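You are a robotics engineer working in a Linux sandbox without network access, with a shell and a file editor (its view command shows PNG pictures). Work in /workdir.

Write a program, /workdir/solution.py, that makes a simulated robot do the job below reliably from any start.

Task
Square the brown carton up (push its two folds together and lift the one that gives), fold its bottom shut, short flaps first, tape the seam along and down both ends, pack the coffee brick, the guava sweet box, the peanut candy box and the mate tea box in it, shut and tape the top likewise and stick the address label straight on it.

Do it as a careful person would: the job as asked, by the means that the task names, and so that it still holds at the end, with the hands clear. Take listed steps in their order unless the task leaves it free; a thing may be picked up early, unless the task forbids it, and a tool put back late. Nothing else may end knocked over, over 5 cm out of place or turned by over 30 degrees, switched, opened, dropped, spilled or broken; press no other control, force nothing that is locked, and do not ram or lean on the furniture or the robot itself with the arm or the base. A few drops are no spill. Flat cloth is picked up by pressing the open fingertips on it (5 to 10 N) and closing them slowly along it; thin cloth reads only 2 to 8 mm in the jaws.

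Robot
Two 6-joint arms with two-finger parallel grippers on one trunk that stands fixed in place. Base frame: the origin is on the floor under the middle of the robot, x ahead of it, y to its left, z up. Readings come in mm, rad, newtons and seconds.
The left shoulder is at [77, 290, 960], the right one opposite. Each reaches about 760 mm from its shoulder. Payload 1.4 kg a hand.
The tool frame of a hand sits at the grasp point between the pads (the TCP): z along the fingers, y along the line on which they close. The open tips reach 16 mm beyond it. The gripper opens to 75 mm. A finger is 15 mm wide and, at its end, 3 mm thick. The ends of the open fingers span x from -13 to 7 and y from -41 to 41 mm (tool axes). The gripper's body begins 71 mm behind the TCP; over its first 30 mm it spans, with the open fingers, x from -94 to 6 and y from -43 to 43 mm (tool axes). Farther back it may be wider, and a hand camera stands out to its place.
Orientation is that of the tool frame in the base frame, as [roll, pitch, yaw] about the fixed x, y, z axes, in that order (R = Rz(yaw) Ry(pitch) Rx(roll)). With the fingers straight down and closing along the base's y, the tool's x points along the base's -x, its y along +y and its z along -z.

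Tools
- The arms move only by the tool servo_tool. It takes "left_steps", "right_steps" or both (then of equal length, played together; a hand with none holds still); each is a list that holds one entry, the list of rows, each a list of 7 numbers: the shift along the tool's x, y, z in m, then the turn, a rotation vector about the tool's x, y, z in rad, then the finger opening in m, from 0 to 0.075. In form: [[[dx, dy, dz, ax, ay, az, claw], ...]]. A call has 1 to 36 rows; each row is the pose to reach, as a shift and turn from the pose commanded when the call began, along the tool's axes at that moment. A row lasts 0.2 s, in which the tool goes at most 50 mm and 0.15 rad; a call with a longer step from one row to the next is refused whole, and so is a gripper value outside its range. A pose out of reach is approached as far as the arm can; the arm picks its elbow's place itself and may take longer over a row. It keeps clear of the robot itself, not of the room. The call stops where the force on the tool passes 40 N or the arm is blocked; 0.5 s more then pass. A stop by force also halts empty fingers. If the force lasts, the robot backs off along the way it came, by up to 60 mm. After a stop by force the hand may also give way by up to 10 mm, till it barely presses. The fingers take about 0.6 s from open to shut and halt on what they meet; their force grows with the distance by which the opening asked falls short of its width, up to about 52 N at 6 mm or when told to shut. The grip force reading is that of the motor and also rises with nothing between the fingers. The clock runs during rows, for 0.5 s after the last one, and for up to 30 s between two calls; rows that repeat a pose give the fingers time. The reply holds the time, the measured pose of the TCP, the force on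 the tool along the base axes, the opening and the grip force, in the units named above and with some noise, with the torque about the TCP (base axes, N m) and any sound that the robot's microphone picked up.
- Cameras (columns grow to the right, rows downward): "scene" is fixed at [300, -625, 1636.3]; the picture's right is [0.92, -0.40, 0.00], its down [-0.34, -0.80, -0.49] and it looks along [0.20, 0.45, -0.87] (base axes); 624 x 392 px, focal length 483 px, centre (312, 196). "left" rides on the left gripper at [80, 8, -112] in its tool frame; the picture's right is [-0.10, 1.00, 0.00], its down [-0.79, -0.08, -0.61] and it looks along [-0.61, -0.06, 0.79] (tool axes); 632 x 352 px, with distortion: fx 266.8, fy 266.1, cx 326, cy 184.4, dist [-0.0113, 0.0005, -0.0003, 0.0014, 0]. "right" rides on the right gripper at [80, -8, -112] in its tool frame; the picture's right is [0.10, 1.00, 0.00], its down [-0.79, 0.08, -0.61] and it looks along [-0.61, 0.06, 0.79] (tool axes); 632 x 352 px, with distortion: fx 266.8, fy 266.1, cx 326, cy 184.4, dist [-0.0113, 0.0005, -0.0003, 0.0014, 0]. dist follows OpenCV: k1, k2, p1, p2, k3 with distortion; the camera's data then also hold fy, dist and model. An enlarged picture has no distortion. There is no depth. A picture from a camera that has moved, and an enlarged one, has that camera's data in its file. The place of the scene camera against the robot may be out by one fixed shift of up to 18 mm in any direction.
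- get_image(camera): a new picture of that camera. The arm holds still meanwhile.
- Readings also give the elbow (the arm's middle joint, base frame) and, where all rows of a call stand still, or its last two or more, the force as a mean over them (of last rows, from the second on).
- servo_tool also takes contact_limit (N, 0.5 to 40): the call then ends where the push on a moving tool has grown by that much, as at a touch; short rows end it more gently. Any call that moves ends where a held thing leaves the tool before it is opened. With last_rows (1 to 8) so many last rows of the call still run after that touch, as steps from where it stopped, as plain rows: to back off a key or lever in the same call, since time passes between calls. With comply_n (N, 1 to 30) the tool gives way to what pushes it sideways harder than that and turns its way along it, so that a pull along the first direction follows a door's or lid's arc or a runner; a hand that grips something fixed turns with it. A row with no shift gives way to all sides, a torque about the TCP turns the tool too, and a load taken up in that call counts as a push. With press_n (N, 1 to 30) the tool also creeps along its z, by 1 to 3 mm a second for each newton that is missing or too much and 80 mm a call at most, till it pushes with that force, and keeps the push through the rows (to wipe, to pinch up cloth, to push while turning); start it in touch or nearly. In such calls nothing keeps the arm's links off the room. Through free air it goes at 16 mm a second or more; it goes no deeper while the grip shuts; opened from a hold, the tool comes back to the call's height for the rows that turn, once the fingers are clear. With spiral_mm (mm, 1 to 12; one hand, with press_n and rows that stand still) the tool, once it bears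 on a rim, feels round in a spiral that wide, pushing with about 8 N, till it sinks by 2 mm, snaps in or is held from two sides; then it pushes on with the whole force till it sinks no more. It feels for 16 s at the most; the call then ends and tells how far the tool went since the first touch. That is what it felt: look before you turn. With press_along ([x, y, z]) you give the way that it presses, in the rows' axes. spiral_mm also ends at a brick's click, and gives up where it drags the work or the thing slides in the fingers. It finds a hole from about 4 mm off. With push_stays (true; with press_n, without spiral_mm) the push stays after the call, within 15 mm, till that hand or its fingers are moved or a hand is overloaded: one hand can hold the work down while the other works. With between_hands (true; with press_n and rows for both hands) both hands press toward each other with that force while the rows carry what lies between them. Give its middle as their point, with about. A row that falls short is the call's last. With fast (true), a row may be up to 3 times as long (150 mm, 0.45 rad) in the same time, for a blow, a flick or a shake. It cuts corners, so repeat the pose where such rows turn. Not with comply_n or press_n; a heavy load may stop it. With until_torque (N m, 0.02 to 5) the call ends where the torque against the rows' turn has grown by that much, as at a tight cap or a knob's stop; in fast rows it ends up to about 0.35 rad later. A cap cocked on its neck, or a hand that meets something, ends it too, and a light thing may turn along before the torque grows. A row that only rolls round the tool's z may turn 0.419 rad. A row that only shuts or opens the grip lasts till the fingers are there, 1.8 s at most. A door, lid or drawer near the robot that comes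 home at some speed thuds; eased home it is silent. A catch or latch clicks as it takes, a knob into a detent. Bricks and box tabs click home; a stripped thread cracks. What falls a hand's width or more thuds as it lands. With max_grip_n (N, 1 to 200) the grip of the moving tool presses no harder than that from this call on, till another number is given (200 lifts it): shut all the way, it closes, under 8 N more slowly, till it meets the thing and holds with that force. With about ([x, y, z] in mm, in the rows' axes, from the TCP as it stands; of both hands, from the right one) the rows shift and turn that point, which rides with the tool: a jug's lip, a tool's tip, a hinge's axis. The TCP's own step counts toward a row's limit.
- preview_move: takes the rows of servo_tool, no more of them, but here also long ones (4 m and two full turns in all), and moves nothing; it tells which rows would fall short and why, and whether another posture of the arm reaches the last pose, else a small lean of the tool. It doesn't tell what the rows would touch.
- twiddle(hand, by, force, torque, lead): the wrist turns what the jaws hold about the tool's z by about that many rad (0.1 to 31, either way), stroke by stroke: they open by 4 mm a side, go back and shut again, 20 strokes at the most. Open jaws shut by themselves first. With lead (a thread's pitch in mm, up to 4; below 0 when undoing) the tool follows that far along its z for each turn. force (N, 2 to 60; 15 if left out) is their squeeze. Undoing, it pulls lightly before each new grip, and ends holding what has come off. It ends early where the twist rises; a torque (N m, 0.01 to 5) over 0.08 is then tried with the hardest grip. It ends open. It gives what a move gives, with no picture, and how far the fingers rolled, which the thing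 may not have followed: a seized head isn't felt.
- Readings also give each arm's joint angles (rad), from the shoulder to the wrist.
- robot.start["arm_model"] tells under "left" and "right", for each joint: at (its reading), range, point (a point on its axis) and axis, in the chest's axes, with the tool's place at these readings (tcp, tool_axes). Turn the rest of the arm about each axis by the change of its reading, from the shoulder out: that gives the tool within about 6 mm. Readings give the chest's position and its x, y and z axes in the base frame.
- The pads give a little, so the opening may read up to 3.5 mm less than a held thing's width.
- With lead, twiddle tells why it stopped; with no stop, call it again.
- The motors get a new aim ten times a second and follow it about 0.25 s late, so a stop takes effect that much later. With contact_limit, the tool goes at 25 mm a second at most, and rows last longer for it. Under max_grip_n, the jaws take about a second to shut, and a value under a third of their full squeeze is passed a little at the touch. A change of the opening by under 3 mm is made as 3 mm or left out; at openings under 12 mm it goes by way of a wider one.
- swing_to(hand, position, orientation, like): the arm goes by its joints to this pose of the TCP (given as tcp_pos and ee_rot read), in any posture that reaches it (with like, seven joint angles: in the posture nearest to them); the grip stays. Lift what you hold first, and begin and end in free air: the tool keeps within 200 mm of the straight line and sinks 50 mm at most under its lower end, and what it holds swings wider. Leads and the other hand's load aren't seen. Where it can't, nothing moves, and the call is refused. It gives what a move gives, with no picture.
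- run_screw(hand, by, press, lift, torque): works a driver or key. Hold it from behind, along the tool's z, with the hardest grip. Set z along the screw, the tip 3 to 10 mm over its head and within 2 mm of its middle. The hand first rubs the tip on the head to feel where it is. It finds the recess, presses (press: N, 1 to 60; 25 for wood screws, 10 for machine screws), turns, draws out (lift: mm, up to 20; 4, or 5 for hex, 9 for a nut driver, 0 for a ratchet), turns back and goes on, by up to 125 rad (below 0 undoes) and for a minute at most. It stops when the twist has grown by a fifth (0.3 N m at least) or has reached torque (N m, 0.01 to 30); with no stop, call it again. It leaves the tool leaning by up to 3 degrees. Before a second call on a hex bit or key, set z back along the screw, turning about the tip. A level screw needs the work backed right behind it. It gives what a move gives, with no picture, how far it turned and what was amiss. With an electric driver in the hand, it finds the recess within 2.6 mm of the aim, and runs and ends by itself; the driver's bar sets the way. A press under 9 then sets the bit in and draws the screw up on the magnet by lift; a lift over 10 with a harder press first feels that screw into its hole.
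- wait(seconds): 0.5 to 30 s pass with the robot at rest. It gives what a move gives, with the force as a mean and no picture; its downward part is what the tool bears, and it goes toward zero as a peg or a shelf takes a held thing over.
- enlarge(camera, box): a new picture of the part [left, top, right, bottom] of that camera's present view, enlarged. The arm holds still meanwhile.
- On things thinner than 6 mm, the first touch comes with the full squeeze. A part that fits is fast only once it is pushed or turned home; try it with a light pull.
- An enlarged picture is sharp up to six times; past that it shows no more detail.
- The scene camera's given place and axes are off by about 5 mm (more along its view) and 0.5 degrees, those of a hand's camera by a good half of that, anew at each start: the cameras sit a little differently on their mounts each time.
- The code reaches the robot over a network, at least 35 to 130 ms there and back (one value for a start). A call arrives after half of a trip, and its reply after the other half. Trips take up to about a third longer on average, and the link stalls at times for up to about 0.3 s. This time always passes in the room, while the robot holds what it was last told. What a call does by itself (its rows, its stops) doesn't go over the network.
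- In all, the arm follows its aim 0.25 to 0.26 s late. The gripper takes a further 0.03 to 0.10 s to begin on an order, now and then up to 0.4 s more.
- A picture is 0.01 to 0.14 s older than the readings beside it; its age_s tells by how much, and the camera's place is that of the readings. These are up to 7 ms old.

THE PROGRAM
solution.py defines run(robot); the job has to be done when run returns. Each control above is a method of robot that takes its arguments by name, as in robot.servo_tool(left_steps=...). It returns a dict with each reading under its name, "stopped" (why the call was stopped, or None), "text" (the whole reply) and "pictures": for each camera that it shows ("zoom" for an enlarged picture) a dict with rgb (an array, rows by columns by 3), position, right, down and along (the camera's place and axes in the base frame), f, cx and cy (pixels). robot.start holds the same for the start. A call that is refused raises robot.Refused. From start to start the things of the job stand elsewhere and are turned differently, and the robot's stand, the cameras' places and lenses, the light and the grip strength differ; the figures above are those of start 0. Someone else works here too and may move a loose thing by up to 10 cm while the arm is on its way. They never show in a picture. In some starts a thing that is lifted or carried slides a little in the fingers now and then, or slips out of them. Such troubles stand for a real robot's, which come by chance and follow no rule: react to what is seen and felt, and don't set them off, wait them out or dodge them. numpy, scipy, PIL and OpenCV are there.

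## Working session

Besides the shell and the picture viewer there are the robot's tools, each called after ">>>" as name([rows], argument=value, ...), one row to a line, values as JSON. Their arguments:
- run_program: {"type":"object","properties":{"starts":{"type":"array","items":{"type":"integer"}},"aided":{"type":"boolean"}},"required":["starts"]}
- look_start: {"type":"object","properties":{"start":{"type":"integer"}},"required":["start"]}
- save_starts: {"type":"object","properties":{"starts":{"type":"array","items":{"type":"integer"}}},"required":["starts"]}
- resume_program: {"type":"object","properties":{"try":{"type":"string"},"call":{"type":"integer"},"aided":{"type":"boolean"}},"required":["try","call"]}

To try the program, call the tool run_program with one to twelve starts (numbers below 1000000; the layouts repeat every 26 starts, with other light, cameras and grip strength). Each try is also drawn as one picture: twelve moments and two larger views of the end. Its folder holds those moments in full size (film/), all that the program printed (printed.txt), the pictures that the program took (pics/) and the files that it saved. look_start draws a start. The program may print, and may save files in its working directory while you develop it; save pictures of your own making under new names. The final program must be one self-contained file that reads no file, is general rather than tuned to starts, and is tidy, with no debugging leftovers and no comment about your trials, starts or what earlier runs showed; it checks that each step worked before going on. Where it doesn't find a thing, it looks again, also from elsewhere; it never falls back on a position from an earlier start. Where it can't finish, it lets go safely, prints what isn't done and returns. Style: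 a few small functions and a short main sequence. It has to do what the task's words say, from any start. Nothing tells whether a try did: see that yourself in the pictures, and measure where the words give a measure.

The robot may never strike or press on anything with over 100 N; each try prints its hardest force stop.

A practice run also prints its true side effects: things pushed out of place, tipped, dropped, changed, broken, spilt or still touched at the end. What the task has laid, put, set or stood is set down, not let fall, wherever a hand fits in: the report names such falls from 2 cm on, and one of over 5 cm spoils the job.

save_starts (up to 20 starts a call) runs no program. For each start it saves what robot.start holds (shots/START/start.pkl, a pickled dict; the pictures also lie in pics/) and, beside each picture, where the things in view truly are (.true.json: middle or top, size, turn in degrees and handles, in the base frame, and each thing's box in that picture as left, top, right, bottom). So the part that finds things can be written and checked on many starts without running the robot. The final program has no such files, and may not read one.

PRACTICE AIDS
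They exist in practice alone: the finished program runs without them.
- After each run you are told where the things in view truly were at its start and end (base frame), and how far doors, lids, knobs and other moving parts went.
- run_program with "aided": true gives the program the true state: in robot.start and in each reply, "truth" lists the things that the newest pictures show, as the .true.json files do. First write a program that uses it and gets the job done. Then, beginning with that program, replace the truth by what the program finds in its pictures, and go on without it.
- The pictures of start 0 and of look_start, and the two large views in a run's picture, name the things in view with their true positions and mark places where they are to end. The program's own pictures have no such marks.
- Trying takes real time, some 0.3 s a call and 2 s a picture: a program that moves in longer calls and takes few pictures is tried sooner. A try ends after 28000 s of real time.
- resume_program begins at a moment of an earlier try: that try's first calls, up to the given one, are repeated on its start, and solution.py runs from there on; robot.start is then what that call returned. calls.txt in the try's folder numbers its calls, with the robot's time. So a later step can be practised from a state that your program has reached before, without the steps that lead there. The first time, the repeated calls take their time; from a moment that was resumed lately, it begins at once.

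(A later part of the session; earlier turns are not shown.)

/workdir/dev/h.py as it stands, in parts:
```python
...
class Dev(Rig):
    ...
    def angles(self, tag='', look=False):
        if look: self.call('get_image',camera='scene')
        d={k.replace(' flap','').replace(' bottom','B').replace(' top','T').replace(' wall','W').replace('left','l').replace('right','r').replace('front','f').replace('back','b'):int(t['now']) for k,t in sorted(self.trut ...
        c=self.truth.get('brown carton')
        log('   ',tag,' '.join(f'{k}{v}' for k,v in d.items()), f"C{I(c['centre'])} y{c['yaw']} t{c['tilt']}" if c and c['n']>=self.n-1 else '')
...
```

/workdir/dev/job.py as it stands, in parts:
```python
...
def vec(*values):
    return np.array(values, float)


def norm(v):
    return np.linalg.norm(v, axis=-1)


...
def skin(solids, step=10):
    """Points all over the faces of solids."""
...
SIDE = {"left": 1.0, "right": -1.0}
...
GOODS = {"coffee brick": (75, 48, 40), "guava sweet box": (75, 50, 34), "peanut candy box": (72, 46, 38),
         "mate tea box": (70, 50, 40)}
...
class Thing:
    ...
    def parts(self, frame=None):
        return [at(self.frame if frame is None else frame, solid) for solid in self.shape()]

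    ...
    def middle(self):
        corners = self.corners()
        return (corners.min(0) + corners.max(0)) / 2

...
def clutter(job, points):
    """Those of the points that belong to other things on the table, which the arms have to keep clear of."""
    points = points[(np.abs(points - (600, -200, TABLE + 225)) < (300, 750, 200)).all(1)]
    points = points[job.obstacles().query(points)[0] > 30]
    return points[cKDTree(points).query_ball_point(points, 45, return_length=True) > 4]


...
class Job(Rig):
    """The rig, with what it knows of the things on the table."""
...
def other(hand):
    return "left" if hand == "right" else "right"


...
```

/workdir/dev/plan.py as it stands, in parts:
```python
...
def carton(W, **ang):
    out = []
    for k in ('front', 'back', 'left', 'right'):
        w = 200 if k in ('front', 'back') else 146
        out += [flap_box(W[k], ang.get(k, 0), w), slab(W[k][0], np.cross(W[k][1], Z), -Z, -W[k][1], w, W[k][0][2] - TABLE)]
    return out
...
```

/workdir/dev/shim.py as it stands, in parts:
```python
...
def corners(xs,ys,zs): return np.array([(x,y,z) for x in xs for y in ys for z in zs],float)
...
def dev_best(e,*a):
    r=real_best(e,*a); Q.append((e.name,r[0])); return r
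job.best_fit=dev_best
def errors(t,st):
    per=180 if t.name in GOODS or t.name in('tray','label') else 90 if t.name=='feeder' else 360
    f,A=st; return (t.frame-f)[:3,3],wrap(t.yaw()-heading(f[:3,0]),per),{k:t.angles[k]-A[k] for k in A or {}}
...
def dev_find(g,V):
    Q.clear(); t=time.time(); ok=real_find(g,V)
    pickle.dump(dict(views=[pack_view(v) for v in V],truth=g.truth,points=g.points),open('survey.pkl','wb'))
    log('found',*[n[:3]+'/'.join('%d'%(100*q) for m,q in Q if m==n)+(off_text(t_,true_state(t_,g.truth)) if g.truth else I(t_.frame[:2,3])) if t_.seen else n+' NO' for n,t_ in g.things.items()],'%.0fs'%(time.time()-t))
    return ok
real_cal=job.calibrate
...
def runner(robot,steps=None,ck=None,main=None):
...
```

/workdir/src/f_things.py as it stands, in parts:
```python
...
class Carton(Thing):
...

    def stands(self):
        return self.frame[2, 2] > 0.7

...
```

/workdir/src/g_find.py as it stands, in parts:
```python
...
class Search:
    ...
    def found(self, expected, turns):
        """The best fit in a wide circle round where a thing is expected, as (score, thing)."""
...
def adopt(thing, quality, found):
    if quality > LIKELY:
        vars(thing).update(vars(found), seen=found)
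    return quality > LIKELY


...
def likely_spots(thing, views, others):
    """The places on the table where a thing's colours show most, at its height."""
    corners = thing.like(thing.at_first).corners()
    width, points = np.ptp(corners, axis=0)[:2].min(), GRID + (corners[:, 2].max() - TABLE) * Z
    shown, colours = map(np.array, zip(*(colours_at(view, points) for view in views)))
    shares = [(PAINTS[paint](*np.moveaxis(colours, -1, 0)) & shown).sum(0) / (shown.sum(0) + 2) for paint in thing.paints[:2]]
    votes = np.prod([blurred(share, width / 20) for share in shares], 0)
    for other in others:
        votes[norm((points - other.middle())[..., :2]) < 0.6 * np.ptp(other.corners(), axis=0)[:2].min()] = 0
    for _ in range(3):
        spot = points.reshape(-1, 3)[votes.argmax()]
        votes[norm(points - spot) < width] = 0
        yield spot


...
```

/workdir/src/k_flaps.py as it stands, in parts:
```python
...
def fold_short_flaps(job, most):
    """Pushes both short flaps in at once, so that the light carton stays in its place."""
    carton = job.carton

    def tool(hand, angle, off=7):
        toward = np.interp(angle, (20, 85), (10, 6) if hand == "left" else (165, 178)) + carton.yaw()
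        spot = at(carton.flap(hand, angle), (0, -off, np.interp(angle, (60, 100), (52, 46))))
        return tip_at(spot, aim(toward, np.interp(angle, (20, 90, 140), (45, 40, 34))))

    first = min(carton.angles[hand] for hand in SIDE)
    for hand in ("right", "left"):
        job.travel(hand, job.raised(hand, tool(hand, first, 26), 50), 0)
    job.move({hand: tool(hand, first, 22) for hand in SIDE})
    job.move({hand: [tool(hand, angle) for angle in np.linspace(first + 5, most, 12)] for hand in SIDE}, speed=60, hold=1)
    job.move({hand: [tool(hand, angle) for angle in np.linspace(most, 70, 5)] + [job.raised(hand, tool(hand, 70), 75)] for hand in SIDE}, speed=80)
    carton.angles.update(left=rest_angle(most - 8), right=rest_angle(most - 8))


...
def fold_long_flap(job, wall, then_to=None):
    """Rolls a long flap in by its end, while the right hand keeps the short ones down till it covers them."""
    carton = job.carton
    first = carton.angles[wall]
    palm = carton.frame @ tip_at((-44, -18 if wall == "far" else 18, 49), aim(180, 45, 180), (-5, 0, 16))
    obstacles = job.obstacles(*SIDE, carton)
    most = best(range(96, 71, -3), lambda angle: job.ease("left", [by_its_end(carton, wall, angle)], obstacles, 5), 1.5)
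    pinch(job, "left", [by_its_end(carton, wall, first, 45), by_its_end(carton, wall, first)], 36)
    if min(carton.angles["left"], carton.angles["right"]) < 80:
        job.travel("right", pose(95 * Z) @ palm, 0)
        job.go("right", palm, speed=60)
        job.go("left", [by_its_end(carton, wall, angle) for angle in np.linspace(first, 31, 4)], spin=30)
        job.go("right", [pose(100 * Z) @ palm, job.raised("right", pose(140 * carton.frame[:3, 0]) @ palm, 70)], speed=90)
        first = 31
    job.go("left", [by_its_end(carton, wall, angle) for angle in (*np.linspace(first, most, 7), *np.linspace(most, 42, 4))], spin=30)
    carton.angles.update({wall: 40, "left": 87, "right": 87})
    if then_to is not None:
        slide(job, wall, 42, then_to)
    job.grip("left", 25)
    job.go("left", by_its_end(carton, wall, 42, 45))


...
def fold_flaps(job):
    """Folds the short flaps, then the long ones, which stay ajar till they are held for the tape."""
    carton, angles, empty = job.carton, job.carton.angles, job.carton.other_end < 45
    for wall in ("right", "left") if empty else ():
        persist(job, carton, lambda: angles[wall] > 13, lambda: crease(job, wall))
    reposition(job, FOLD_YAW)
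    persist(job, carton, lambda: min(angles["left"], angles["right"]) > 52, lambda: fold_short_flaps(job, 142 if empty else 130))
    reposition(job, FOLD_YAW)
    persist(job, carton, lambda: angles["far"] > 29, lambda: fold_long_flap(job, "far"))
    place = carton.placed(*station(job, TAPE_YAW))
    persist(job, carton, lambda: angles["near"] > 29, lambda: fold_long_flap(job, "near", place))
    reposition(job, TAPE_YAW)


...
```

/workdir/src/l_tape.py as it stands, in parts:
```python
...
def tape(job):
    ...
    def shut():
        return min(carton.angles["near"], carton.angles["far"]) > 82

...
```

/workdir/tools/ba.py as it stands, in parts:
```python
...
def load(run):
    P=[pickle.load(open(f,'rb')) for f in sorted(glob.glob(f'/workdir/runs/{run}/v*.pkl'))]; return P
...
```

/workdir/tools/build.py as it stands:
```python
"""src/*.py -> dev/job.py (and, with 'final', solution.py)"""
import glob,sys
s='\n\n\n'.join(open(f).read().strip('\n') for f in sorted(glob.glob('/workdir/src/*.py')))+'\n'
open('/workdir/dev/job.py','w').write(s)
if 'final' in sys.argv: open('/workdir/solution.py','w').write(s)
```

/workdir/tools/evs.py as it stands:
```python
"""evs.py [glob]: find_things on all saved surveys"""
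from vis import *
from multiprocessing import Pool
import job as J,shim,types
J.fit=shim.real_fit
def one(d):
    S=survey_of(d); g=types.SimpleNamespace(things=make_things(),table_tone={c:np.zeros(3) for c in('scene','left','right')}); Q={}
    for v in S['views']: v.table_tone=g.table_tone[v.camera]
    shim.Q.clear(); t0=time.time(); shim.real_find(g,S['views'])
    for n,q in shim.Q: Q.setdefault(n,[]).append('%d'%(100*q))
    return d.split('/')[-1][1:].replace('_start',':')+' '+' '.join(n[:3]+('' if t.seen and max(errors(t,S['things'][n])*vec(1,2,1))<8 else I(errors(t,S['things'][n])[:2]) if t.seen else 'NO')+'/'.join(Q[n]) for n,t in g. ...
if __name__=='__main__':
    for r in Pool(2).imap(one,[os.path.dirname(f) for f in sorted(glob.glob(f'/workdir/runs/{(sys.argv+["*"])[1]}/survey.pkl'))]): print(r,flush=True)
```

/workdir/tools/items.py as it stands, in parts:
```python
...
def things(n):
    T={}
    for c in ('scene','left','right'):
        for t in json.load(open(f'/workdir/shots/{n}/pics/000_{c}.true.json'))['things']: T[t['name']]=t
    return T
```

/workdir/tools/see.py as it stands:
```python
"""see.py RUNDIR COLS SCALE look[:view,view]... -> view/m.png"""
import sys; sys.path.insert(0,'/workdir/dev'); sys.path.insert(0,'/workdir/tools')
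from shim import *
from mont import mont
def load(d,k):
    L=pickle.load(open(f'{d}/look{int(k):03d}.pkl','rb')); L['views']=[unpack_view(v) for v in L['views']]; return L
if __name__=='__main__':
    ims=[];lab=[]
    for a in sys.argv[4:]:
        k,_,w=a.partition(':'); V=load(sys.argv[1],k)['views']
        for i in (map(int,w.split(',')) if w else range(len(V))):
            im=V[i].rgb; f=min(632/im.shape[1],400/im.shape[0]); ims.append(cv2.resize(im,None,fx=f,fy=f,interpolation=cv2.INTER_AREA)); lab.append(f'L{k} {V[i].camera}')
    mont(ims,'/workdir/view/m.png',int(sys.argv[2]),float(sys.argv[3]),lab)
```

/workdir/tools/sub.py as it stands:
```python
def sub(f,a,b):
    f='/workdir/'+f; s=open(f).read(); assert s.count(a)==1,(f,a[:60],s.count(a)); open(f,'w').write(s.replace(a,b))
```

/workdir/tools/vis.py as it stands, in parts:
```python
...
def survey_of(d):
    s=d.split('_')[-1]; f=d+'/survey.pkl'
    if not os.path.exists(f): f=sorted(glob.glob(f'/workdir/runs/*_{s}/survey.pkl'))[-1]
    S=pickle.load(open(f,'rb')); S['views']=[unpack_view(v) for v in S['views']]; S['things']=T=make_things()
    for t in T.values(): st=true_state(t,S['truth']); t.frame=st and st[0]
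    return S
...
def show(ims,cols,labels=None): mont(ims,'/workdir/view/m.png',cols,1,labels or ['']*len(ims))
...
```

```bash
cd /workdir && python3 - <<'E'
import sys; sys.path.insert(0,'tools')
from sub import sub
sub('src/g_find.py','vars(thing).update(vars(found), seen=found)','vars(thing).update(vars(found), seen=found, angles=dict(found.angles))')
sub('src/k_flaps.py','carton, angles, empty = job.carton, job.carton.angles, job.carton.other_end < 45','carton, empty = job.carton, job.carton.other_end < 45')
sub('src/k_flaps.py','lambda: angles[wall] > 13','lambda: carton.folded(wall) > 13')
sub('src/k_flaps.py','lambda: min(angles["left"], angles["right"]) > 52','lambda: carton.folded("left", "right") > 52')
sub('src/k_flaps.py','lambda: angles["far"] > 29','lambda: carton.folded("far") > 27')
sub('src/k_flaps.py','lambda: angles["near"] > 29','lambda: carton.folded("near") > 27')
sub('src/k_flaps.py','min(carton.angles[hand] for hand in SIDE)','carton.folded("left", "right")')
sub('src/k_flaps.py','min(carton.angles["left"], carton.angles["right"]) < 80','carton.folded("left", "right") < 80')
sub('src/l_tape.py','min(carton.angles["near"], carton.angles["far"]) > 82','carton.folded("near", "far") > 75')
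sub('src/f_things.py','''    def stands(self):
''','''    def folded(self, *walls):
        return min(self.angles[wall] for wall in walls)

    def stands(self):
''')
E
python3 tools/build.py; cd tools; cat ones.py; python3 ones.py 86:16:pea
```

```text
"""ones.py RUN:START:name ... : the views that discover picks at the true place, with the fit and paint"""
from vis import *
import job as J,shim
ims=[];lab=[]
for n in sys.argv[1:]:
    r,s,name=n.split(':'); d=f'/workdir/runs/{int(r):03d}_start{s}'; S=survey_of(d); T=S['things']
    for v in S['views']: v.table_tone=refs(d)[v.camera]
    real=next(t for k,t in T.items() if k.startswith(name)); t=make_things()[real.name]; O=list(T.values()); O=O[:O.index(real)]
    def f(t,V,O):
        J.LIKELY=-1; shim.real_fit(t,V,O); print(n,tell(t),tell(real))
        for v in V: ims.append(overlay(v,[t],crop=8,size=250)); lab.append('%s %.2f'%(v.camera[0],Search(t,[v],O).quality(t)))
        return True
    J.fit=f; discover(t,[real.middle()],S['views'],O)
show(ims,6,lab)Traceback (most recent call last):
  File "/workdir/tools/ones.py", line 14, in <module>
    show(ims,6,lab)
    ~~~~^^^^^^^^^^^
  File "/workdir/tools/vis.py", line 31, in show
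    def show(ims,cols,labels=None): mont(ims,'/workdir/view/m.png',cols,1,labels or ['']*len(ims))
                                    ~~~~^^^^^^^^^^^^^^^^^^^^^^^^^^^^^^^^^^^^^^^^^^^^^^^^^^^^^^^^^^
  File "/workdir/tools/mont.py", line 6, in mont
    w=max(i.width for i in ims); h=max(i.height for i in ims)
ValueError: max() iterable argument is empty
```

View /workdir/view/m.png

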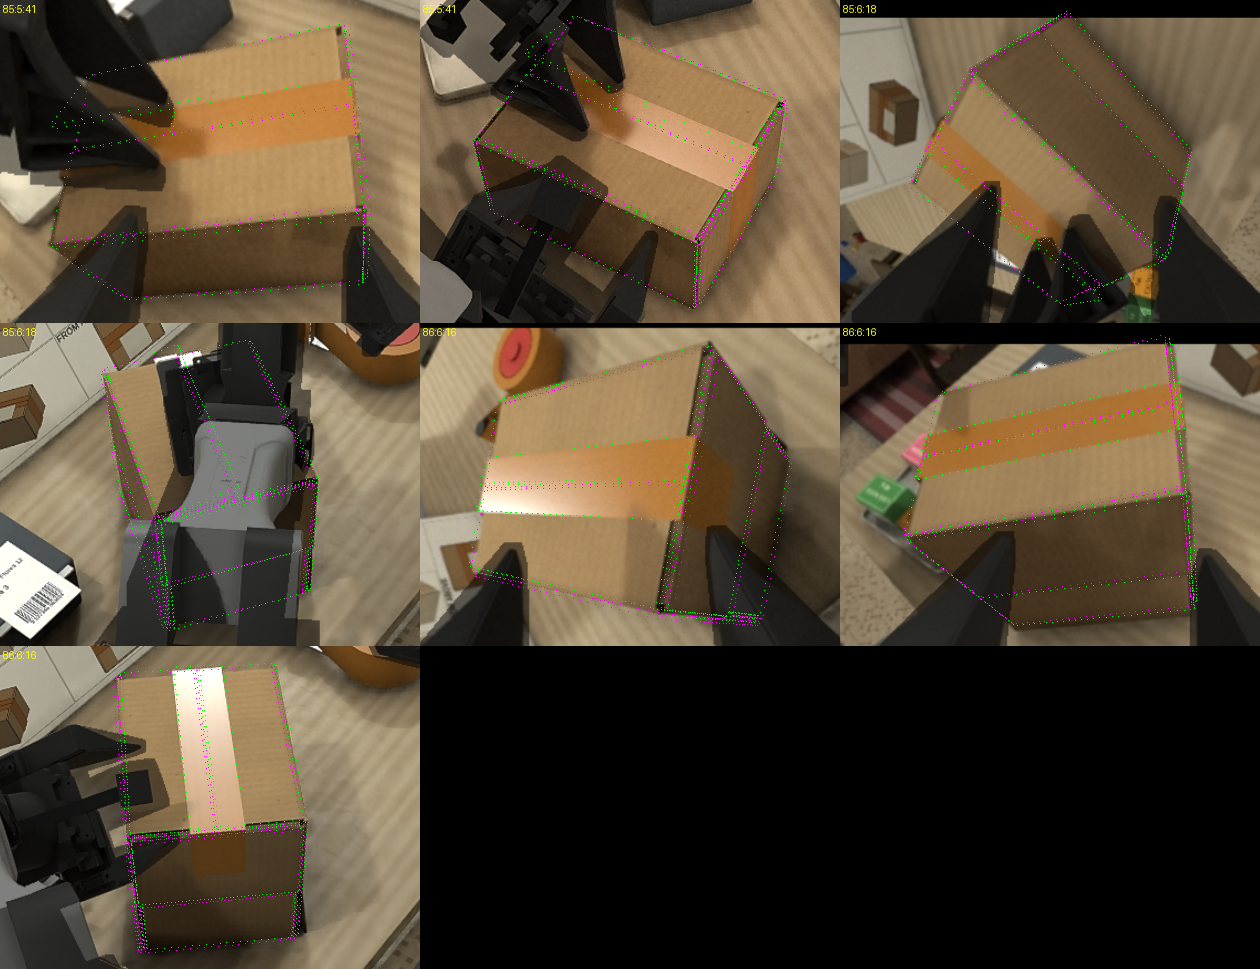

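```bash
cd /workdir && python3 - <<'E'
import sys; sys.path.insert(0,'tools')
from sub import sub
sub('src/g_find.py','''        votes[norm((points - other.middle())[..., :2]) < 0.6 * np.ptp(other.corners(), axis=0)[:2].min()] = 0
''','''        distance = norm((points - other.middle())[..., :2])
        votes[distance < 0.6 * np.ptp(other.corners(), axis=0)[:2].min()] = 0
        if thing.name in GOODS and other.name in GOODS:
            votes /= 1 + (distance / 200) ** 4  # they share the tray
''')
sub('dev/shim.py',"Q.append((e.name,r[0]))","Q.append((e.name,r[0],r[1]))")
sub('dev/shim.py',"for m,q in Q if","for m,q,_ in Q if")
sub('tools/evs.py',"for n,q in shim.Q: Q.setdefault(n,[]).append('%d'%(100*q))","for n,q,t in shim.Q: Q.setdefault(n,[]).append('%d'%(100*q)+'x'*int(max(errors(t,S['things'][n])*vec(1,2,1))>12))")
E
python3 tools/build.py; cd tools; python3 evs.py
```

```text
78:0 car46 tap38 lab55 fee40 mat41 pea29/29/30 gua35 cof31 tra40 24s
78:10 car46 tap30 lab54 fee41 mat39 pea27/31 gua33 cof36 tra42 22s
78:3 car43 tap31 lab53 fee38 mat35 pea31 gua35 cof28/31 tra40 21s
78:5 car46 tap27/0x/12x lab55 fee41 mat40 pea30 gua41 cof26/32 tra44 29s
78:6 car46 tap26/-2x/26 lab55 fee44 mat45 pea35 gua34 cof26/26/25 tra44 31s
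78:7 car45 tap32 lab55 fee39 mat34 pea37 gua46 cof37 tra43 21s
78:9 car44 tap22/0x/27 lab54 fee37 mat36 pea29/33 gua34 cof32 tra42 30s
86:16 car45 tap29/-2x/32 lab56 fee38 mat38 pea29/30 gua37 cof27/27/29 tra42 33s
86:18 car44 tap32 lab55 fee41 mat44 pea31 gua42 cof25/25/29 tra42 24s
```

```bash
cd /workdir/tools && cat > /tmp/cl.py <<'E'
from vis import *
import shim, job as J
ims=[]
for d in ('086_start16','086_start18'):
    S=survey_of('/workdir/runs/'+d); g=Job.__new__(Job); g.__dict__.update(pickle.load(open(f'/workdir/runs/{d}/ck_0.pkl','rb')))
    g.things=S['things']; g.clutter=np.zeros((0,3)); g.adrift=set()
    t=time.time(); P=shim.real_cal(g,S['views']); C=clutter(g,P); print(len(P),len(C),time.time()-t, C.min(0),C.max(0))
    im=np.full((500,750,3),255,np.uint8)
    for Q_,c in [(skin(t.parts()),(200,200,200)) for t in g.things.values()]+[(P[P[:,2]>700],(0,0,255)),(C,(255,0,0))]:
        for p in Q_: cv2.circle(im,(int((550-p[1])/2),int((1000-p[0])/2)),1,c,-1)
    ims.append(im)
show(ims,2)
E
PYTHONPATH=. python3 /tmp/cl.py; cd /workdir; cat tools/d.sh tools/l.sh; bash tools/d.sh 0-9 2 2>&1 | tail -12
```

```text
#!/bin/bash
# d.sh STEPS START... : build, then dry runs on two processors
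cd /workdir; python3 tools/build.py; s=$1; shift; echo "$@" | tr ' ' '\n' | xargs -P2 -I{} python3 tools/dry.py $s {}
#!/bin/bash
# l.sh [RUNPREFIX] : logs of the last run
cd /workdir; n=${1:-$(ls runs | sort -V | tail -1 | cut -c1-3)}; for d in runs/$n*; do echo "== $d"; grep -v '^ *\(File\|~\|\^\|return\|raise\|(aided\)' $d/log.txt | tail -${2:-60} | cut -c1-${3:-200}; done
== 2 fold_flapsT:fold_flaps R carton 4 | fold_long_flap:1456 L 2 j4 | stick_label:1782 L feeder 3 | dab:1775 hands 2 | pics 98 | real 62 s, sim 872 s, 384 callsTraceback (most recent call last):
  File "/tmp/cl.py", line 1, in <module>
    from vis import *
  File "/workdir/tools/vis.py", line 3, in <module>
    from see import *
  File "/workdir/tools/see.py", line 3, in <module>
    from shim import *
  File "/workdir/dev/shim.py", line 4, in <module>
    import job
  File "/workdir/dev/job.py", line 6, in <module>
    import cv2
ModuleNotFoundError: No module named 'cv2'
```

View /workdir/view/m.png

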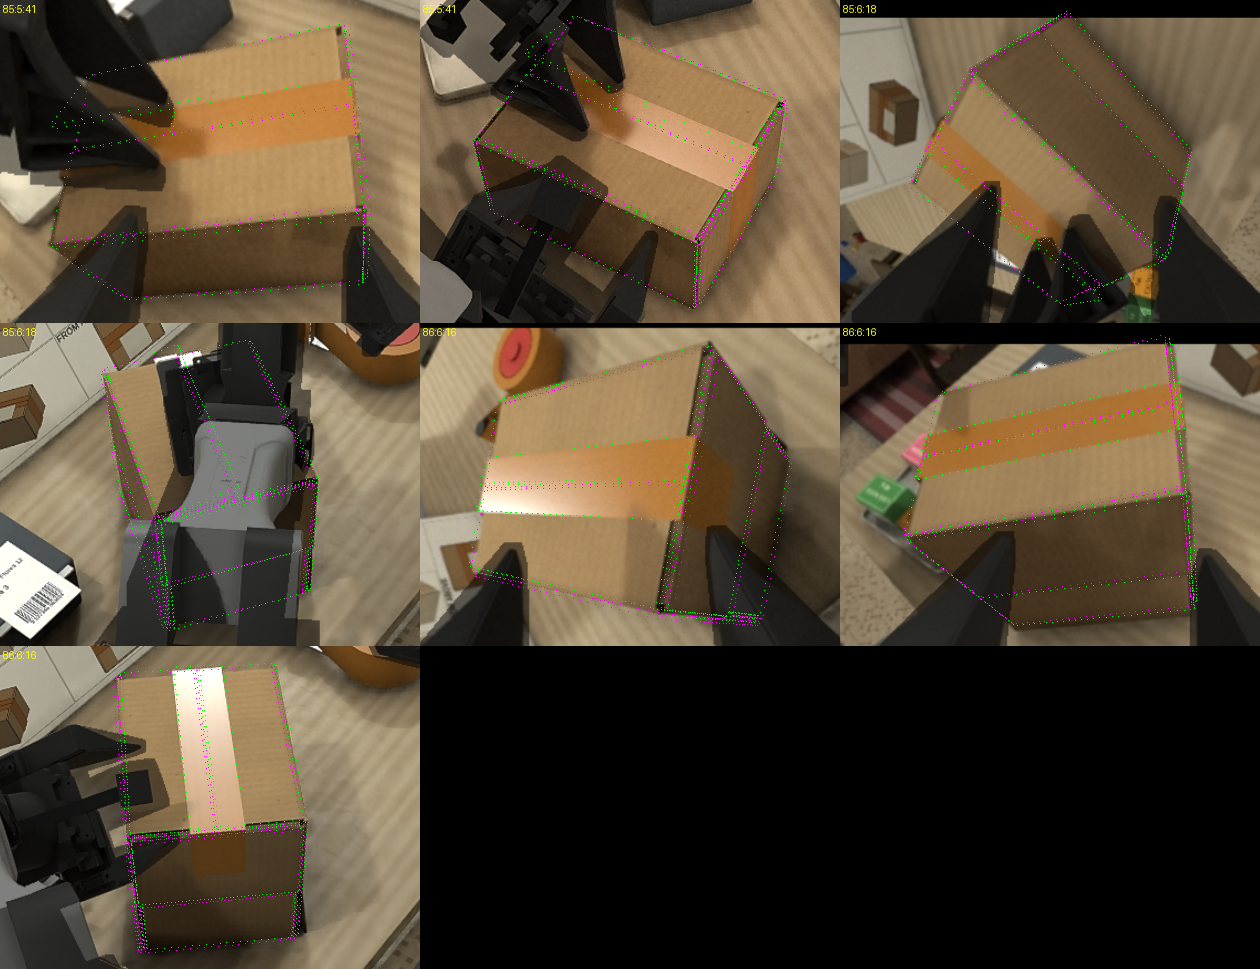

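```bash
cd /workdir/tools && cp /tmp/cl.py cl.py && python3 cl.py
```

```text
367 122 21.34791326522827 [ 781.  -422.6  765.9] [899.2 -65.7 982.5]
386 110 19.340543746948242 [ 783.2 -395.1  779.2] [899.6   3.3 967.3]
```

```bash
cd /workdir && cat > solution.py <<'E'
import sys; sys.path.insert(0,'/workdir/dev')
from shim import *
OPT['truth']=False
def run(robot): runner(robot, range(0,10))
E
df -h /workdir | tail -1; du -sh runs; free -g | head -2
```

```text
/dev/vda        252G  3.2G   78G   4% /
1.4G	runs
               total        used        free      shared  buff/cache   available
Mem:               3           0           3           0           0           3
```

>>> run_program(starts=[27,28,30,34,40,48], aided=true)

```text
start 27: the program ran to its end; ended at 1611 s after 755 calls; force stops 0; side effects: none; picture: runs/087_start27/film.png
truly, at the start (base frame, mm): brown carton middle [426.0, -95.0, 742.0], turned -87.0 degrees; coffee brick middle [372.0, 210.0, 764.0], turned -88.0 degrees; brown carton inside top [382.0, -97.0, 818.0], turned -87.0 degrees; guava sweet box middle [372.0, 110.0, 761.0], turned -93.0 degrees; peanut candy box middle [458.0, 210.0, 763.0], turned -91.0 degrees; mate tea box middle [458.0, 110.0, 764.0], turned -87.0 degrees; address label middle [570.0, 156.0, 815.0], turned -80.0 degrees; brown carton left bottom flap middle [340.0, -74.0, 748.0], turned to 0.0 degrees (shut 90.0, open 0.0); brown carton front bottom flap middle [338.0, -100.0, 742.0], turned to 0.0 degrees (shut 90.0, open 0.0); brown carton left wall middle [425.0, -70.0, 748.0], turned to 2.0 degrees (shut 90.0, open 0.0); brown carton back bottom flap middle [345.0, -249.0, 751.0], turned to 0.0 degrees (shut 90.0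, open 0.0); brown carton right bottom flap middle [350.0, -274.0, 744.0], turned to -0.0 degrees (shut 90.0, open 0.0); brown carton back wall middle [434.0, -245.0, 751.0], turned to 178.0 degrees (shut 90.0, open 0.0); brown carton left top flap middle [510.0, -66.0, 748.0], turned to 0.0 degrees (shut 90.0, open 0.0); brown carton front top flap middle [515.0, -90.0, 742.0], turned to 0.0 degrees (shut 90.0, open 0.0); pantry tray middle [415.0, 160.0, 746.0], turned -90.0 degrees
truly, at the end (base frame, mm): address label middle [385.0, -241.0, 845.0], turned -141.0 degrees; red tape gun middle [501.0, -431.0, 769.0], turned 10.0 degrees; brown carton right top flap middle [458.0, -256.0, 839.0], turned to 89.9 degrees (shut 90.0, open 0.0); brown carton right wall middle [484.0, -285.0, 792.0], turned to 89.5 degrees (shut 90.0, open 0.0); brown carton back top flap middle [388.0, -235.0, 843.0], turned to 90.2 degrees (shut 90.0, open 0.0); brown carton back wall middle [359.0, -261.0, 792.0], turned to 90.5 degrees (shut 90.0, open 0.0); brown carton front top flap middle [444.0, -183.0, 843.0], turned to 90.2 degrees (shut 90.0, open 0.0); brown carton left top flap middle [374.0, -162.0, 839.0], turned to 89.9 degrees (shut 90.0, open 0.0); brown carton left wall middle [348.0, -133.0, 792.0], turned to 89.5 degrees (shut 90.0, open 0.0); pantry tray middle [415.0, 160.0, 746.0], turned -90.0 degrees
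truly, parts that move: brown carton left bottom flap turns from 90 (shut) to 0 (open) degrees: 0 at the start, 0 to 121.9 on the way, 89.7 at the end; brown carton front bottom flap turns from 90 (shut) to 0 (open) degrees: 0 at the start, -1.5 to 90.3 on the way, 90 at the end; brown carton left wall turns from 90 (shut) to 0 (open) degrees: 2 at the start, 2 to 135 on the way, 89.5 at the end; brown carton back bottom flap turns from 90 (shut) to 0 (open) degrees: 0 at the start, -11.9 to 90.3 on the way, 90 at the end; brown carton right bottom flap turns from 90 (shut) to 0 (open) degrees: -0 at the start, -0 to 131 on the way, 89.7 at the end; brown carton back wall turns from 90 (shut) to 0 (open) degrees: 178 at the start, 45 to 178 on the way, 90.5 at the end; brown carton left top flap turns from 90 (shut) to 0 (open) degrees: 0 at the start, -1 to 111.2 on the way, 89.9 at the end; brown carton front top flap turns from 90 (shut) to 0 (open) degrees: 0 at the start, -12.5 to 90.3 on the way, 90.2 at the end
Once more, as the coffee brick is no longer where it was.
Once more, as the tape gun is no longer where it was.

start 28: the program ran to its end; ended at 1976 s after 900 calls; force stops 0; side effects: none; picture: runs/087_start28/film.png
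truly, at the start (base frame, mm): brown carton middle [431.0, -190.0, 742.0], turned -90.0 degrees; coffee brick middle [374.0, 162.0, 764.0], turned -94.0 degrees; brown carton inside top [386.0, -190.0, 818.0], turned -90.0 degrees; guava sweet box middle [363.0, 63.0, 761.0], turned -99.0 degrees; peanut candy box middle [460.0, 153.0, 763.0], turned -97.0 degrees; mate tea box middle [449.0, 53.0, 764.0], turned -93.0 degrees; address label middle [576.0, 83.0, 815.0], turned -113.0 degrees; pantry tray middle [412.0, 108.0, 746.0], turned -96.0 degrees; brown carton left bottom flap middle [346.0, -166.0, 748.0], turned to 0.0 degrees (shut 90.0, open 0.0); brown carton front bottom flap middle [342.0, -191.0, 742.0], turned to 0.0 degrees (shut 90.0, open 0.0); brown carton left wall middle [431.0, -165.0, 748.0], turned to 2.0 degrees (shut 90.0, open 0.0); brown carton back bottom flap middle [343.0, -341.0, 751.0], turned to 0.0 degrees (shut 90.0, open 0.0); brown carton right bottom flap middle [348.0, -366.0, 744.0], turned to -0.0 degrees (shut 90.0, open 0.0); brown carton back wall middle [432.0, -340.0, 751.0], turned to 178.0 degrees (shut 90.0, open 0.0); brown carton left top flap middle [516.0, -164.0, 748.0], turned to 0.0 degrees (shut 90.0, open 0.0); brown carton front top flap middle [520.0, -189.0, 742.0], turned to 0.0 degrees (shut 90.0, open 0.0)
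truly, at the end (base frame, mm): brown carton middle [474.0, -127.0, 792.0], turned -45.0 degrees; address label middle [398.0, -201.0, 845.0], turned -135.0 degrees; red tape gun middle [490.0, -517.0, 769.0], turned -9.0 degrees; brown carton right top flap middle [465.0, -226.0, 839.0], turned to 89.9 degrees (shut 90.0, open 0.0); brown carton right wall middle [492.0, -253.0, 792.0], turned to 90.0 degrees (shut 90.0, open 0.0); brown carton back top flap middle [393.0, -209.0, 843.0], turned to 90.2 degrees (shut 90.0, open 0.0); brown carton back wall middle [366.0, -236.0, 792.0], turned to 90.0 degrees (shut 90.0, open 0.0)
truly, parts that move: brown carton left bottom flap turns from 90 (shut) to 0 (open) degrees: 0 at the start, 0 to 126.9 on the way, 89.7 at the end; brown carton front bottom flap turns from 90 (shut) to 0 (open) degrees: 0 at the start, -1.5 to 90.3 on the way, 90 at the end; brown carton left wall turns from 90 (shut) to 0 (open) degrees: 2 at the start, 2 to 135 on the way, 90 at the end; brown carton back bottom flap turns from 90 (shut) to 0 (open) degrees: 0 at the start, -12 to 90.3 on the way, 90 at the end; brown carton right bottom flap turns from 90 (shut) to 0 (open) degrees: -0 at the start, -0.3 to 131 on the way, 89.7 at the end; brown carton back wall turns from 90 (shut) to 0 (open) degrees: 178 at the start, 45 to 178 on the way, 90 at the end; brown carton left top flap turns from 90 (shut) to 0 (open) degrees: 0 at the start, 0 to 113.8 on the way, 89.9 at the end; brown carton front top flap turns from 90 (shut) to 0 (open) degrees: 0 at the start, -12.4 to 90.3 on the way, 90.2 at the end
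Once more, as the tape gun is no longer where it was.

start 30: the program ran to its end; ended at 1585 s after 743 calls; force stops 0; side effects: none; picture: runs/087_start30/film.png
truly, at the start (base frame, mm): brown carton middle [481.0, -140.0, 742.0], turned -95.0 degrees; coffee brick middle [390.0, 188.0, 764.0], turned -88.0 degrees; brown carton inside top [436.0, -137.0, 818.0], turned -95.0 degrees; guava sweet box middle [390.0, 88.0, 761.0], turned -93.0 degrees; peanut candy box middle [476.0, 188.0, 763.0], turned -91.0 degrees; mate tea box middle [476.0, 88.0, 764.0], turned -87.0 degrees; address label middle [576.0, 141.0, 815.0], turned -85.0 degrees; brown carton left bottom flap middle [398.0, -108.0, 748.0], turned to 0.0 degrees (shut 90.0, open 0.0); brown carton front bottom flap middle [392.0, -133.0, 742.0], turned to 0.0 degrees (shut 90.0, open 0.0); brown carton back bottom flap middle [380.0, -282.0, 751.0], turned to 0.0 degrees (shut 90.0, open 0.0); brown carton left wall middle [483.0, -115.0, 748.0], turned to 2.0 degrees (shut 90.0, open 0.0); brown carton back wall middle [468.0, -290.0, 751.0], turned to 178.0 degrees (shut 90.0, open 0.0); brown carton left top flap middle [567.0, -122.0, 748.0], turned to 0.0 degrees (shut 90.0, open 0.0); brown carton front top flap middle [569.0, -148.0, 742.0], turned to 0.0 degrees (shut 90.0, open 0.0); pantry tray middle [433.0, 138.0, 746.0], turned -90.0 degrees; brown carton back top flap middle [557.0, -297.0, 751.0], turned to 0.0 degrees (shut 90.0, open 0.0)
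truly, at the end (base frame, mm): brown carton middle [469.0, -165.0, 792.0], turned -48.0 degrees; address label middle [386.0, -242.0, 845.0], turned -139.0 degrees; red tape gun middle [505.0, -457.0, 769.0], turned -2.0 degrees; brown carton right wall middle [480.0, -293.0, 792.0], turned to 89.6 degrees (shut 90.0, open 0.0); brown carton right top flap middle [454.0, -264.0, 839.0], turned to 89.9 degrees (shut 90.0, open 0.0); brown carton back wall middle [355.0, -267.0, 792.0], turned to 90.4 degrees (shut 90.0, open 0.0); brown carton back top flap middle [383.0, -242.0, 843.0], turned to 90.2 degrees (shut 90.0, open 0.0); brown carton front top flap middle [441.0, -190.0, 843.0], turned to 90.2 degrees (shut 90.0, open 0.0); brown carton left top flap middle [370.0, -168.0, 839.0], turned to 89.9 degrees (shut 90.0, open 0.0)
truly, parts that move: brown carton left bottom flap turns from 90 (shut) to 0 (open) degrees: 0 at the start, 0 to 126 on the way, 89.7 at the end; brown carton front bottom flap turns from 90 (shut) to 0 (open) degrees: 0 at the start, -1.5 to 90.3 on the way, 90 at the end; brown carton back bottom flap turns from 90 (shut) to 0 (open) degrees: 0 at the start, -11.3 to 90.3 on the way, 90 at the end; brown carton left wall turns from 90 (shut) to 0 (open) degrees: 2 at the start, 2 to 135 on the way, 89.6 at the end; brown carton back wall turns from 90 (shut) to 0 (open) degrees: 178 at the start, 45 to 178 on the way, 90.4 at the end; brown carton left top flap turns from 90 (shut) to 0 (open) degrees: 0 at the start, 0 to 110.8 on the way, 89.9 at the end; brown carton front top flap turns from 90 (shut) to 0 (open) degrees: 0 at the start, -12.5 to 90.3 on the way, 90.2 at the end; brown carton back top flap turns from 90 (shut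) to 0 (open) degrees: 0 at the start, -5 to 90.3 on the way, 90.2 at the end

start 34: the program ran to its end; ended at 2605 s after 1208 calls; force stops 1, the hardest at 55 N; side effects: none; picture: runs/087_start34/film.png
truly, at the start (base frame, mm): coffee brick middle [416.0, 25.0, 764.0], turned 174.0 degrees; brown carton inside top [324.0, -235.0, 818.0], turned -102.0 degrees; guava sweet box middle [317.0, 38.0, 761.0], turned 169.0 degrees; peanut candy box middle [405.0, -60.0, 763.0], turned 171.0 degrees; mate tea box middle [305.0, -47.0, 764.0], turned 175.0 degrees; address label middle [526.0, -43.0, 815.0], turned -83.0 degrees; brown carton left wall middle [373.0, -220.0, 748.0], turned to 2.0 degrees (shut 90.0, open 0.0); brown carton left bottom flap middle [290.0, -202.0, 748.0], turned to 0.0 degrees (shut 90.0, open 0.0); brown carton front bottom flap middle [281.0, -226.0, 742.0], turned to 0.0 degrees (shut 90.0, open 0.0); brown carton back wall middle [337.0, -391.0, 751.0], turned to 178.0 degrees (shut 90.0, open 0.0); brown carton back bottom flap middle [250.0, -373.0, 751.0], turned to 0.0 degrees (shut 90.0, open 0.0); brown carton left top flap middle [456.0, -238.0, 748.0], turned to 0.0 degrees (shut 90.0, open 0.0); brown carton front top flap middle [455.0, -263.0, 742.0], turned to 0.0 degrees (shut 90.0, open 0.0); brown carton right wall middle [331.0, -416.0, 744.0], turned to 2.0 degrees (shut 90.0, open 0.0); brown carton right bottom flap middle [248.0, -398.0, 744.0], turned to -0.0 degrees (shut 90.0, open 0.0); brown carton back top flap middle [423.0, -410.0, 751.0], turned to 0.0 degrees (shut 90.0, open 0.0)
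truly, at the end (base frame, mm): brown carton middle [470.0, -189.0, 792.0], turned -46.0 degrees; address label middle [526.0, -43.0, 815.0], turned -83.0 degrees; brown carton left top flap middle [371.0, -198.0, 839.0], turned to 90.0 degrees (shut 90.0, open 0.0); brown carton back top flap middle [388.0, -271.0, 843.0], turned to 90.3 degrees (shut 90.0, open 0.0); brown carton back wall middle [361.0, -297.0, 792.0], turned to 90.4 degrees (shut 90.0, open 0.0); brown carton front top flap middle [443.0, -216.0, 843.0], turned to 90.3 degrees (shut 90.0, open 0.0); brown carton left wall middle [344.0, -171.0, 792.0], turned to 89.6 degrees (shut 90.0, open 0.0); brown carton right top flap middle [460.0, -289.0, 839.0], turned to 90.0 degrees (shut 90.0, open 0.0); brown carton right wall middle [487.0, -316.0, 792.0], turned to 89.6 degrees (shut 90.0, open 0.0); pantry tray middle [362.0, -7.0, 746.0], turned 174.0 degrees; label feeder middle [559.0, -39.0, 777.0], turned -83.0 degrees; red tape gun middle [459.0, -611.0, 769.0], turned 47.0 degrees
truly, parts that move: brown carton left wall turns from 90 (shut) to 0 (open) degrees: 2 at the start, 2 to 135 on the way, 89.6 at the end; brown carton left bottom flap turns from 90 (shut) to 0 (open) degrees: 0 at the start, 0 to 133.4 on the way, 89.7 at the end; brown carton front bottom flap turns from 90 (shut) to 0 (open) degrees: 0 at the start, -2.3 to 90.3 on the way, 90 at the end; brown carton back wall turns from 90 (shut) to 0 (open) degrees: 178 at the start, 45 to 178 on the way, 90.4 at the end; brown carton back bottom flap turns from 90 (shut) to 0 (open) degrees: 0 at the start, -12.1 to 90.3 on the way, 90 at the end; brown carton left top flap turns from 90 (shut) to 0 (open) degrees: 0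 at the start, 0 to 112.2 on the way, 90 at the end; brown carton front top flap turns from 90 (shut) to 0 (open) degrees: 0 at the start, -12.3 to 90.3 on the way, 90.3 at the end; brown carton right wall turns from 90 (shut) to 0 (open) degrees: 2 at the start, 2 to 135 on the way, 89.6 at the end
Once more, as the coffee brick slipped out of the fingers.
Once more, as the tape gun slipped out of the fingers.
Once more, as the tape gun slipped out of the fingers.

start 40: the program ran to its end; ended at 1316 s after 594 calls; force stops 0; side effects: none; picture: runs/087_start40/film.png
truly, at the start (base frame, mm): brown carton middle [510.0, -250.0, 742.0], turned -90.0 degrees; coffee brick middle [422.0, 60.0, 764.0], turned -88.0 degrees; brown carton inside top [465.0, -250.0, 818.0], turned -90.0 degrees; guava sweet box middle [422.0, -40.0, 761.0], turned -93.0 degrees; peanut candy box middle [508.0, 60.0, 763.0], turned -91.0 degrees; mate tea box middle [508.0, -40.0, 764.0], turned -87.0 degrees; address label middle [622.0, 0.0, 815.0], turned -90.0 degrees; brown carton left bottom flap middle [425.0, -225.0, 748.0], turned to 0.0 degrees (shut 90.0, open 0.0); brown carton front bottom flap middle [421.0, -250.0, 742.0], turned to 0.0 degrees (shut 90.0, open 0.0); brown carton left wall middle [510.0, -225.0, 748.0], turned to 2.0 degrees (shut 90.0, open 0.0); brown carton back bottom flap middle [421.0, -400.0, 751.0], turned to 0.0 degrees (shut 90.0, open 0.0); pantry tray middle [465.0, 10.0, 746.0], turned -90.0 degrees; brown carton back wall middle [510.0, -400.0, 751.0], turned to 178.0 degrees (shut 90.0, open 0.0); brown carton left top flap middle [595.0, -225.0, 748.0], turned to 0.0 degrees (shut 90.0, open 0.0); brown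 carton front top flap middle [599.0, -250.0, 742.0], turned to 0.0 degrees (shut 90.0, open 0.0)
truly, at the end (base frame, mm): brown carton middle [437.0, -253.0, 866.0], turned -20.0 degrees; coffee brick middle [422.0, 72.0, 764.0], turned -91.0 degrees; brown carton inside top [463.0, -181.0, 911.0], turned -20.0 degrees; guava sweet box middle [417.0, -28.0, 761.0], turned -96.0 degrees; peanut candy box middle [508.0, 68.0, 763.0], turned -94.0 degrees; mate tea box middle [503.0, -32.0, 764.0], turned -90.0 degrees; address label middle [622.0, 0.0, 815.0], turned -90.0 degrees; brown carton left wall middle [370.0, -147.0, 866.0], turned to 88.1 degrees (shut 90.0, open 0.0); brown carton left bottom flap middle [405.0, -161.0, 913.0], turned to 90.0 degrees (shut 90.0, open 0.0); brown carton front bottom flap middle [450.0, -217.0, 917.0], turned to 90.3 degrees (shut 90.0, open 0.0); brown carton back bottom flap middle [481.0, -146.0, 917.0], turned to 90.3 degrees (shut 90.0, open 0.0); brown carton left top flap middle [371.0, -147.0, 782.0], turned to 1.5 degrees (shut 90.0, open 0.0); brown carton back wall middle [494.0, -110.0, 866.0], turned to 91.9 degrees (shut 90.0, open 0.0); brown carton right bottom flap middle [526.0, -202.0, 913.0], turned to 90.0 degrees (shut 90.0, open 0.0); brown carton front top flap middle [437.0, -253.0, 778.0], turned to 0.3 degrees (shut 90.0, open 0.0); brown carton back top flap middle [493.0, -111.0, 778.0], turned to 1.6 degrees (shut 90.0, open 0.0)
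truly, parts that move: brown carton left bottom flap turns from 90 (shut) to 0 (open) degrees: 0 at the start, 0 to 129.1 on the way, 90 at the end; brown carton front bottom flap turns from 90 (shut) to 0 (open) degrees: 0 at the start, -2.3 to 90.3 on the way, 90.3 at the end; brown carton left wall turns from 90 (shut) to 0 (open) degrees: 2 at the start, 2 to 135 on the way, 88.1 at the end; brown carton back bottom flap turns from 90 (shut) to 0 (open) degrees: 0 at the start, -11.9 to 90.3 on the way, 90.3 at the end; brown carton back wall turns from 90 (shut) to 0 (open) degrees: 178 at the start, 45 to 178 on the way, 91.9 at the end; brown carton left top flap turns from 90 (shut) to 0 (open) degrees: 0 at the start, 0 to 1.8 on the way, 1.5 at the end; brown carton front top flap turns from 90 (shut) to 0 (open) degrees: 0 at the start, 0 to 2.1 on the way, 0.3 at the end; brown carton right bottom flap turns from 90 (shut) to 0 (open) degrees: -0 at the start, -0.1 to 130.6 on the way, 90 at the end

start 48: the program ran to its end; ended at 2659 s after 1267 calls; force stops 2, the hardest at 57 N; side effects: none; picture: runs/087_start48/film.png
truly, at the start (base frame, mm): brown carton middle [535.0, -241.0, 742.0], turned -89.0 degrees; coffee brick middle [412.0, -51.0, 764.0], turned 12.0 degrees; brown carton inside top [491.0, -242.0, 818.0], turned -89.0 degrees; guava sweet box middle [511.0, -34.0, 761.0], turned 7.0 degrees; peanut candy box middle [397.0, 34.0, 763.0], turned 9.0 degrees; mate tea box middle [496.0, 51.0, 764.0], turned 13.0 degrees; address label middle [615.0, -17.0, 815.0], turned -93.0 degrees; brown carton left bottom flap middle [450.0, -217.0, 748.0], turned to 0.0 degrees (shut 90.0, open 0.0); brown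 carton front bottom flap middle [446.0, -242.0, 742.0], turned to 0.0 degrees (shut 90.0, open 0.0); brown carton back bottom flap middle [449.0, -392.0, 751.0], turned to 0.0 degrees (shut 90.0, open 0.0); pantry tray middle [454.0, 0.0, 746.0], turned 10.0 degrees; brown carton left wall middle [535.0, -216.0, 748.0], turned to 2.0 degrees (shut 90.0, open 0.0); brown carton back wall middle [538.0, -391.0, 751.0], turned to 178.0 degrees (shut 90.0, open 0.0); brown carton left top flap middle [620.0, -214.0, 748.0], turned to 0.0 degrees (shut 90.0, open 0.0); brown carton front top flap middle [624.0, -239.0, 742.0], turned to 0.0 degrees (shut 90.0, open 0.0); brown carton back top flap middle [627.0, -389.0, 751.0], turned to 0.0 degrees (shut 90.0, open 0.0)
truly, at the end (base frame, mm): brown carton middle [478.0, -201.0, 792.0], turned -49.0 degrees; address label middle [401.0, -282.0, 845.0], turned -135.0 degrees; red tape gun middle [528.0, -613.0, 769.0], turned 4.0 degrees; brown carton right wall middle [487.0, -328.0, 792.0], turned to 90.1 degrees (shut 90.0, open 0.0); brown carton right top flap middle [462.0, -299.0, 839.0], turned to 89.9 degrees (shut 90.0, open 0.0); brown carton back wall middle [362.0, -301.0, 792.0], turned to 89.9 degrees (shut 90.0, open 0.0); brown carton back top flap middle [390.0, -276.0, 843.0], turned to 90.2 degrees (shut 90.0, open 0.0); brown carton front top flap middle [449.0, -226.0, 843.0], turned to 90.2 degrees (shut 90.0, open 0.0)
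truly, parts that move: brown carton left bottom flap turns from 90 (shut) to 0 (open) degrees: 0 at the start, 0 to 131.6 on the way, 89.7 at the end; brown carton front bottom flap turns from 90 (shut) to 0 (open) degrees: 0 at the start, -1.5 to 90.3 on the way, 90 at the end; brown carton back bottom flap turns from 90 (shut) to 0 (open) degrees: 0 at the start, -12.2 to 90.3 on the way, 90 at the end; brown carton left wall turns from 90 (shut) to 0 (open) degrees: 2 at the start, 2 to 135 on the way, 90.1 at the end; brown carton back wall turns from 90 (shut) to 0 (open) degrees: 178 at the start, 45 to 178 on the way, 89.9 at the end; brown carton left top flap turns from 90 (shut) to 0 (open) degrees: 0 at the start, 0 to 104.8 on the way, 89.9 at the end; brown carton front top flap turns from 90 (shut) to 0 (open) degrees: 0 at the start, -12.1 to 90.3 on the way, 90.2 at the end; brown carton back top flap turns from 90 (shut) to 0 (open) degrees: 0 at the start, -3.5 to 90.3 on the way, 90.2 at the end
Once more, as the tape gun is no longer where it was.
Once more, as the fingers didn't get hold of the mate tea box.
Once more, as the tape gun slipped out of the fingers.
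Once more, as the tape gun is no longer where it was.
Once more, as the fingers didn't get hold of the tape gun.
Once more, as the fingers didn't get hold of the tape gun.
Once more, as the tape gun slipped out of the fingers.
Once more, as the fingers didn't get hold of the tape gun.
Once more, as the fingers didn't get hold of the tape gun.
Once more, as the tape gun slipped out of the fingers.
Once more, as the tape gun slipped out of the fingers.
```

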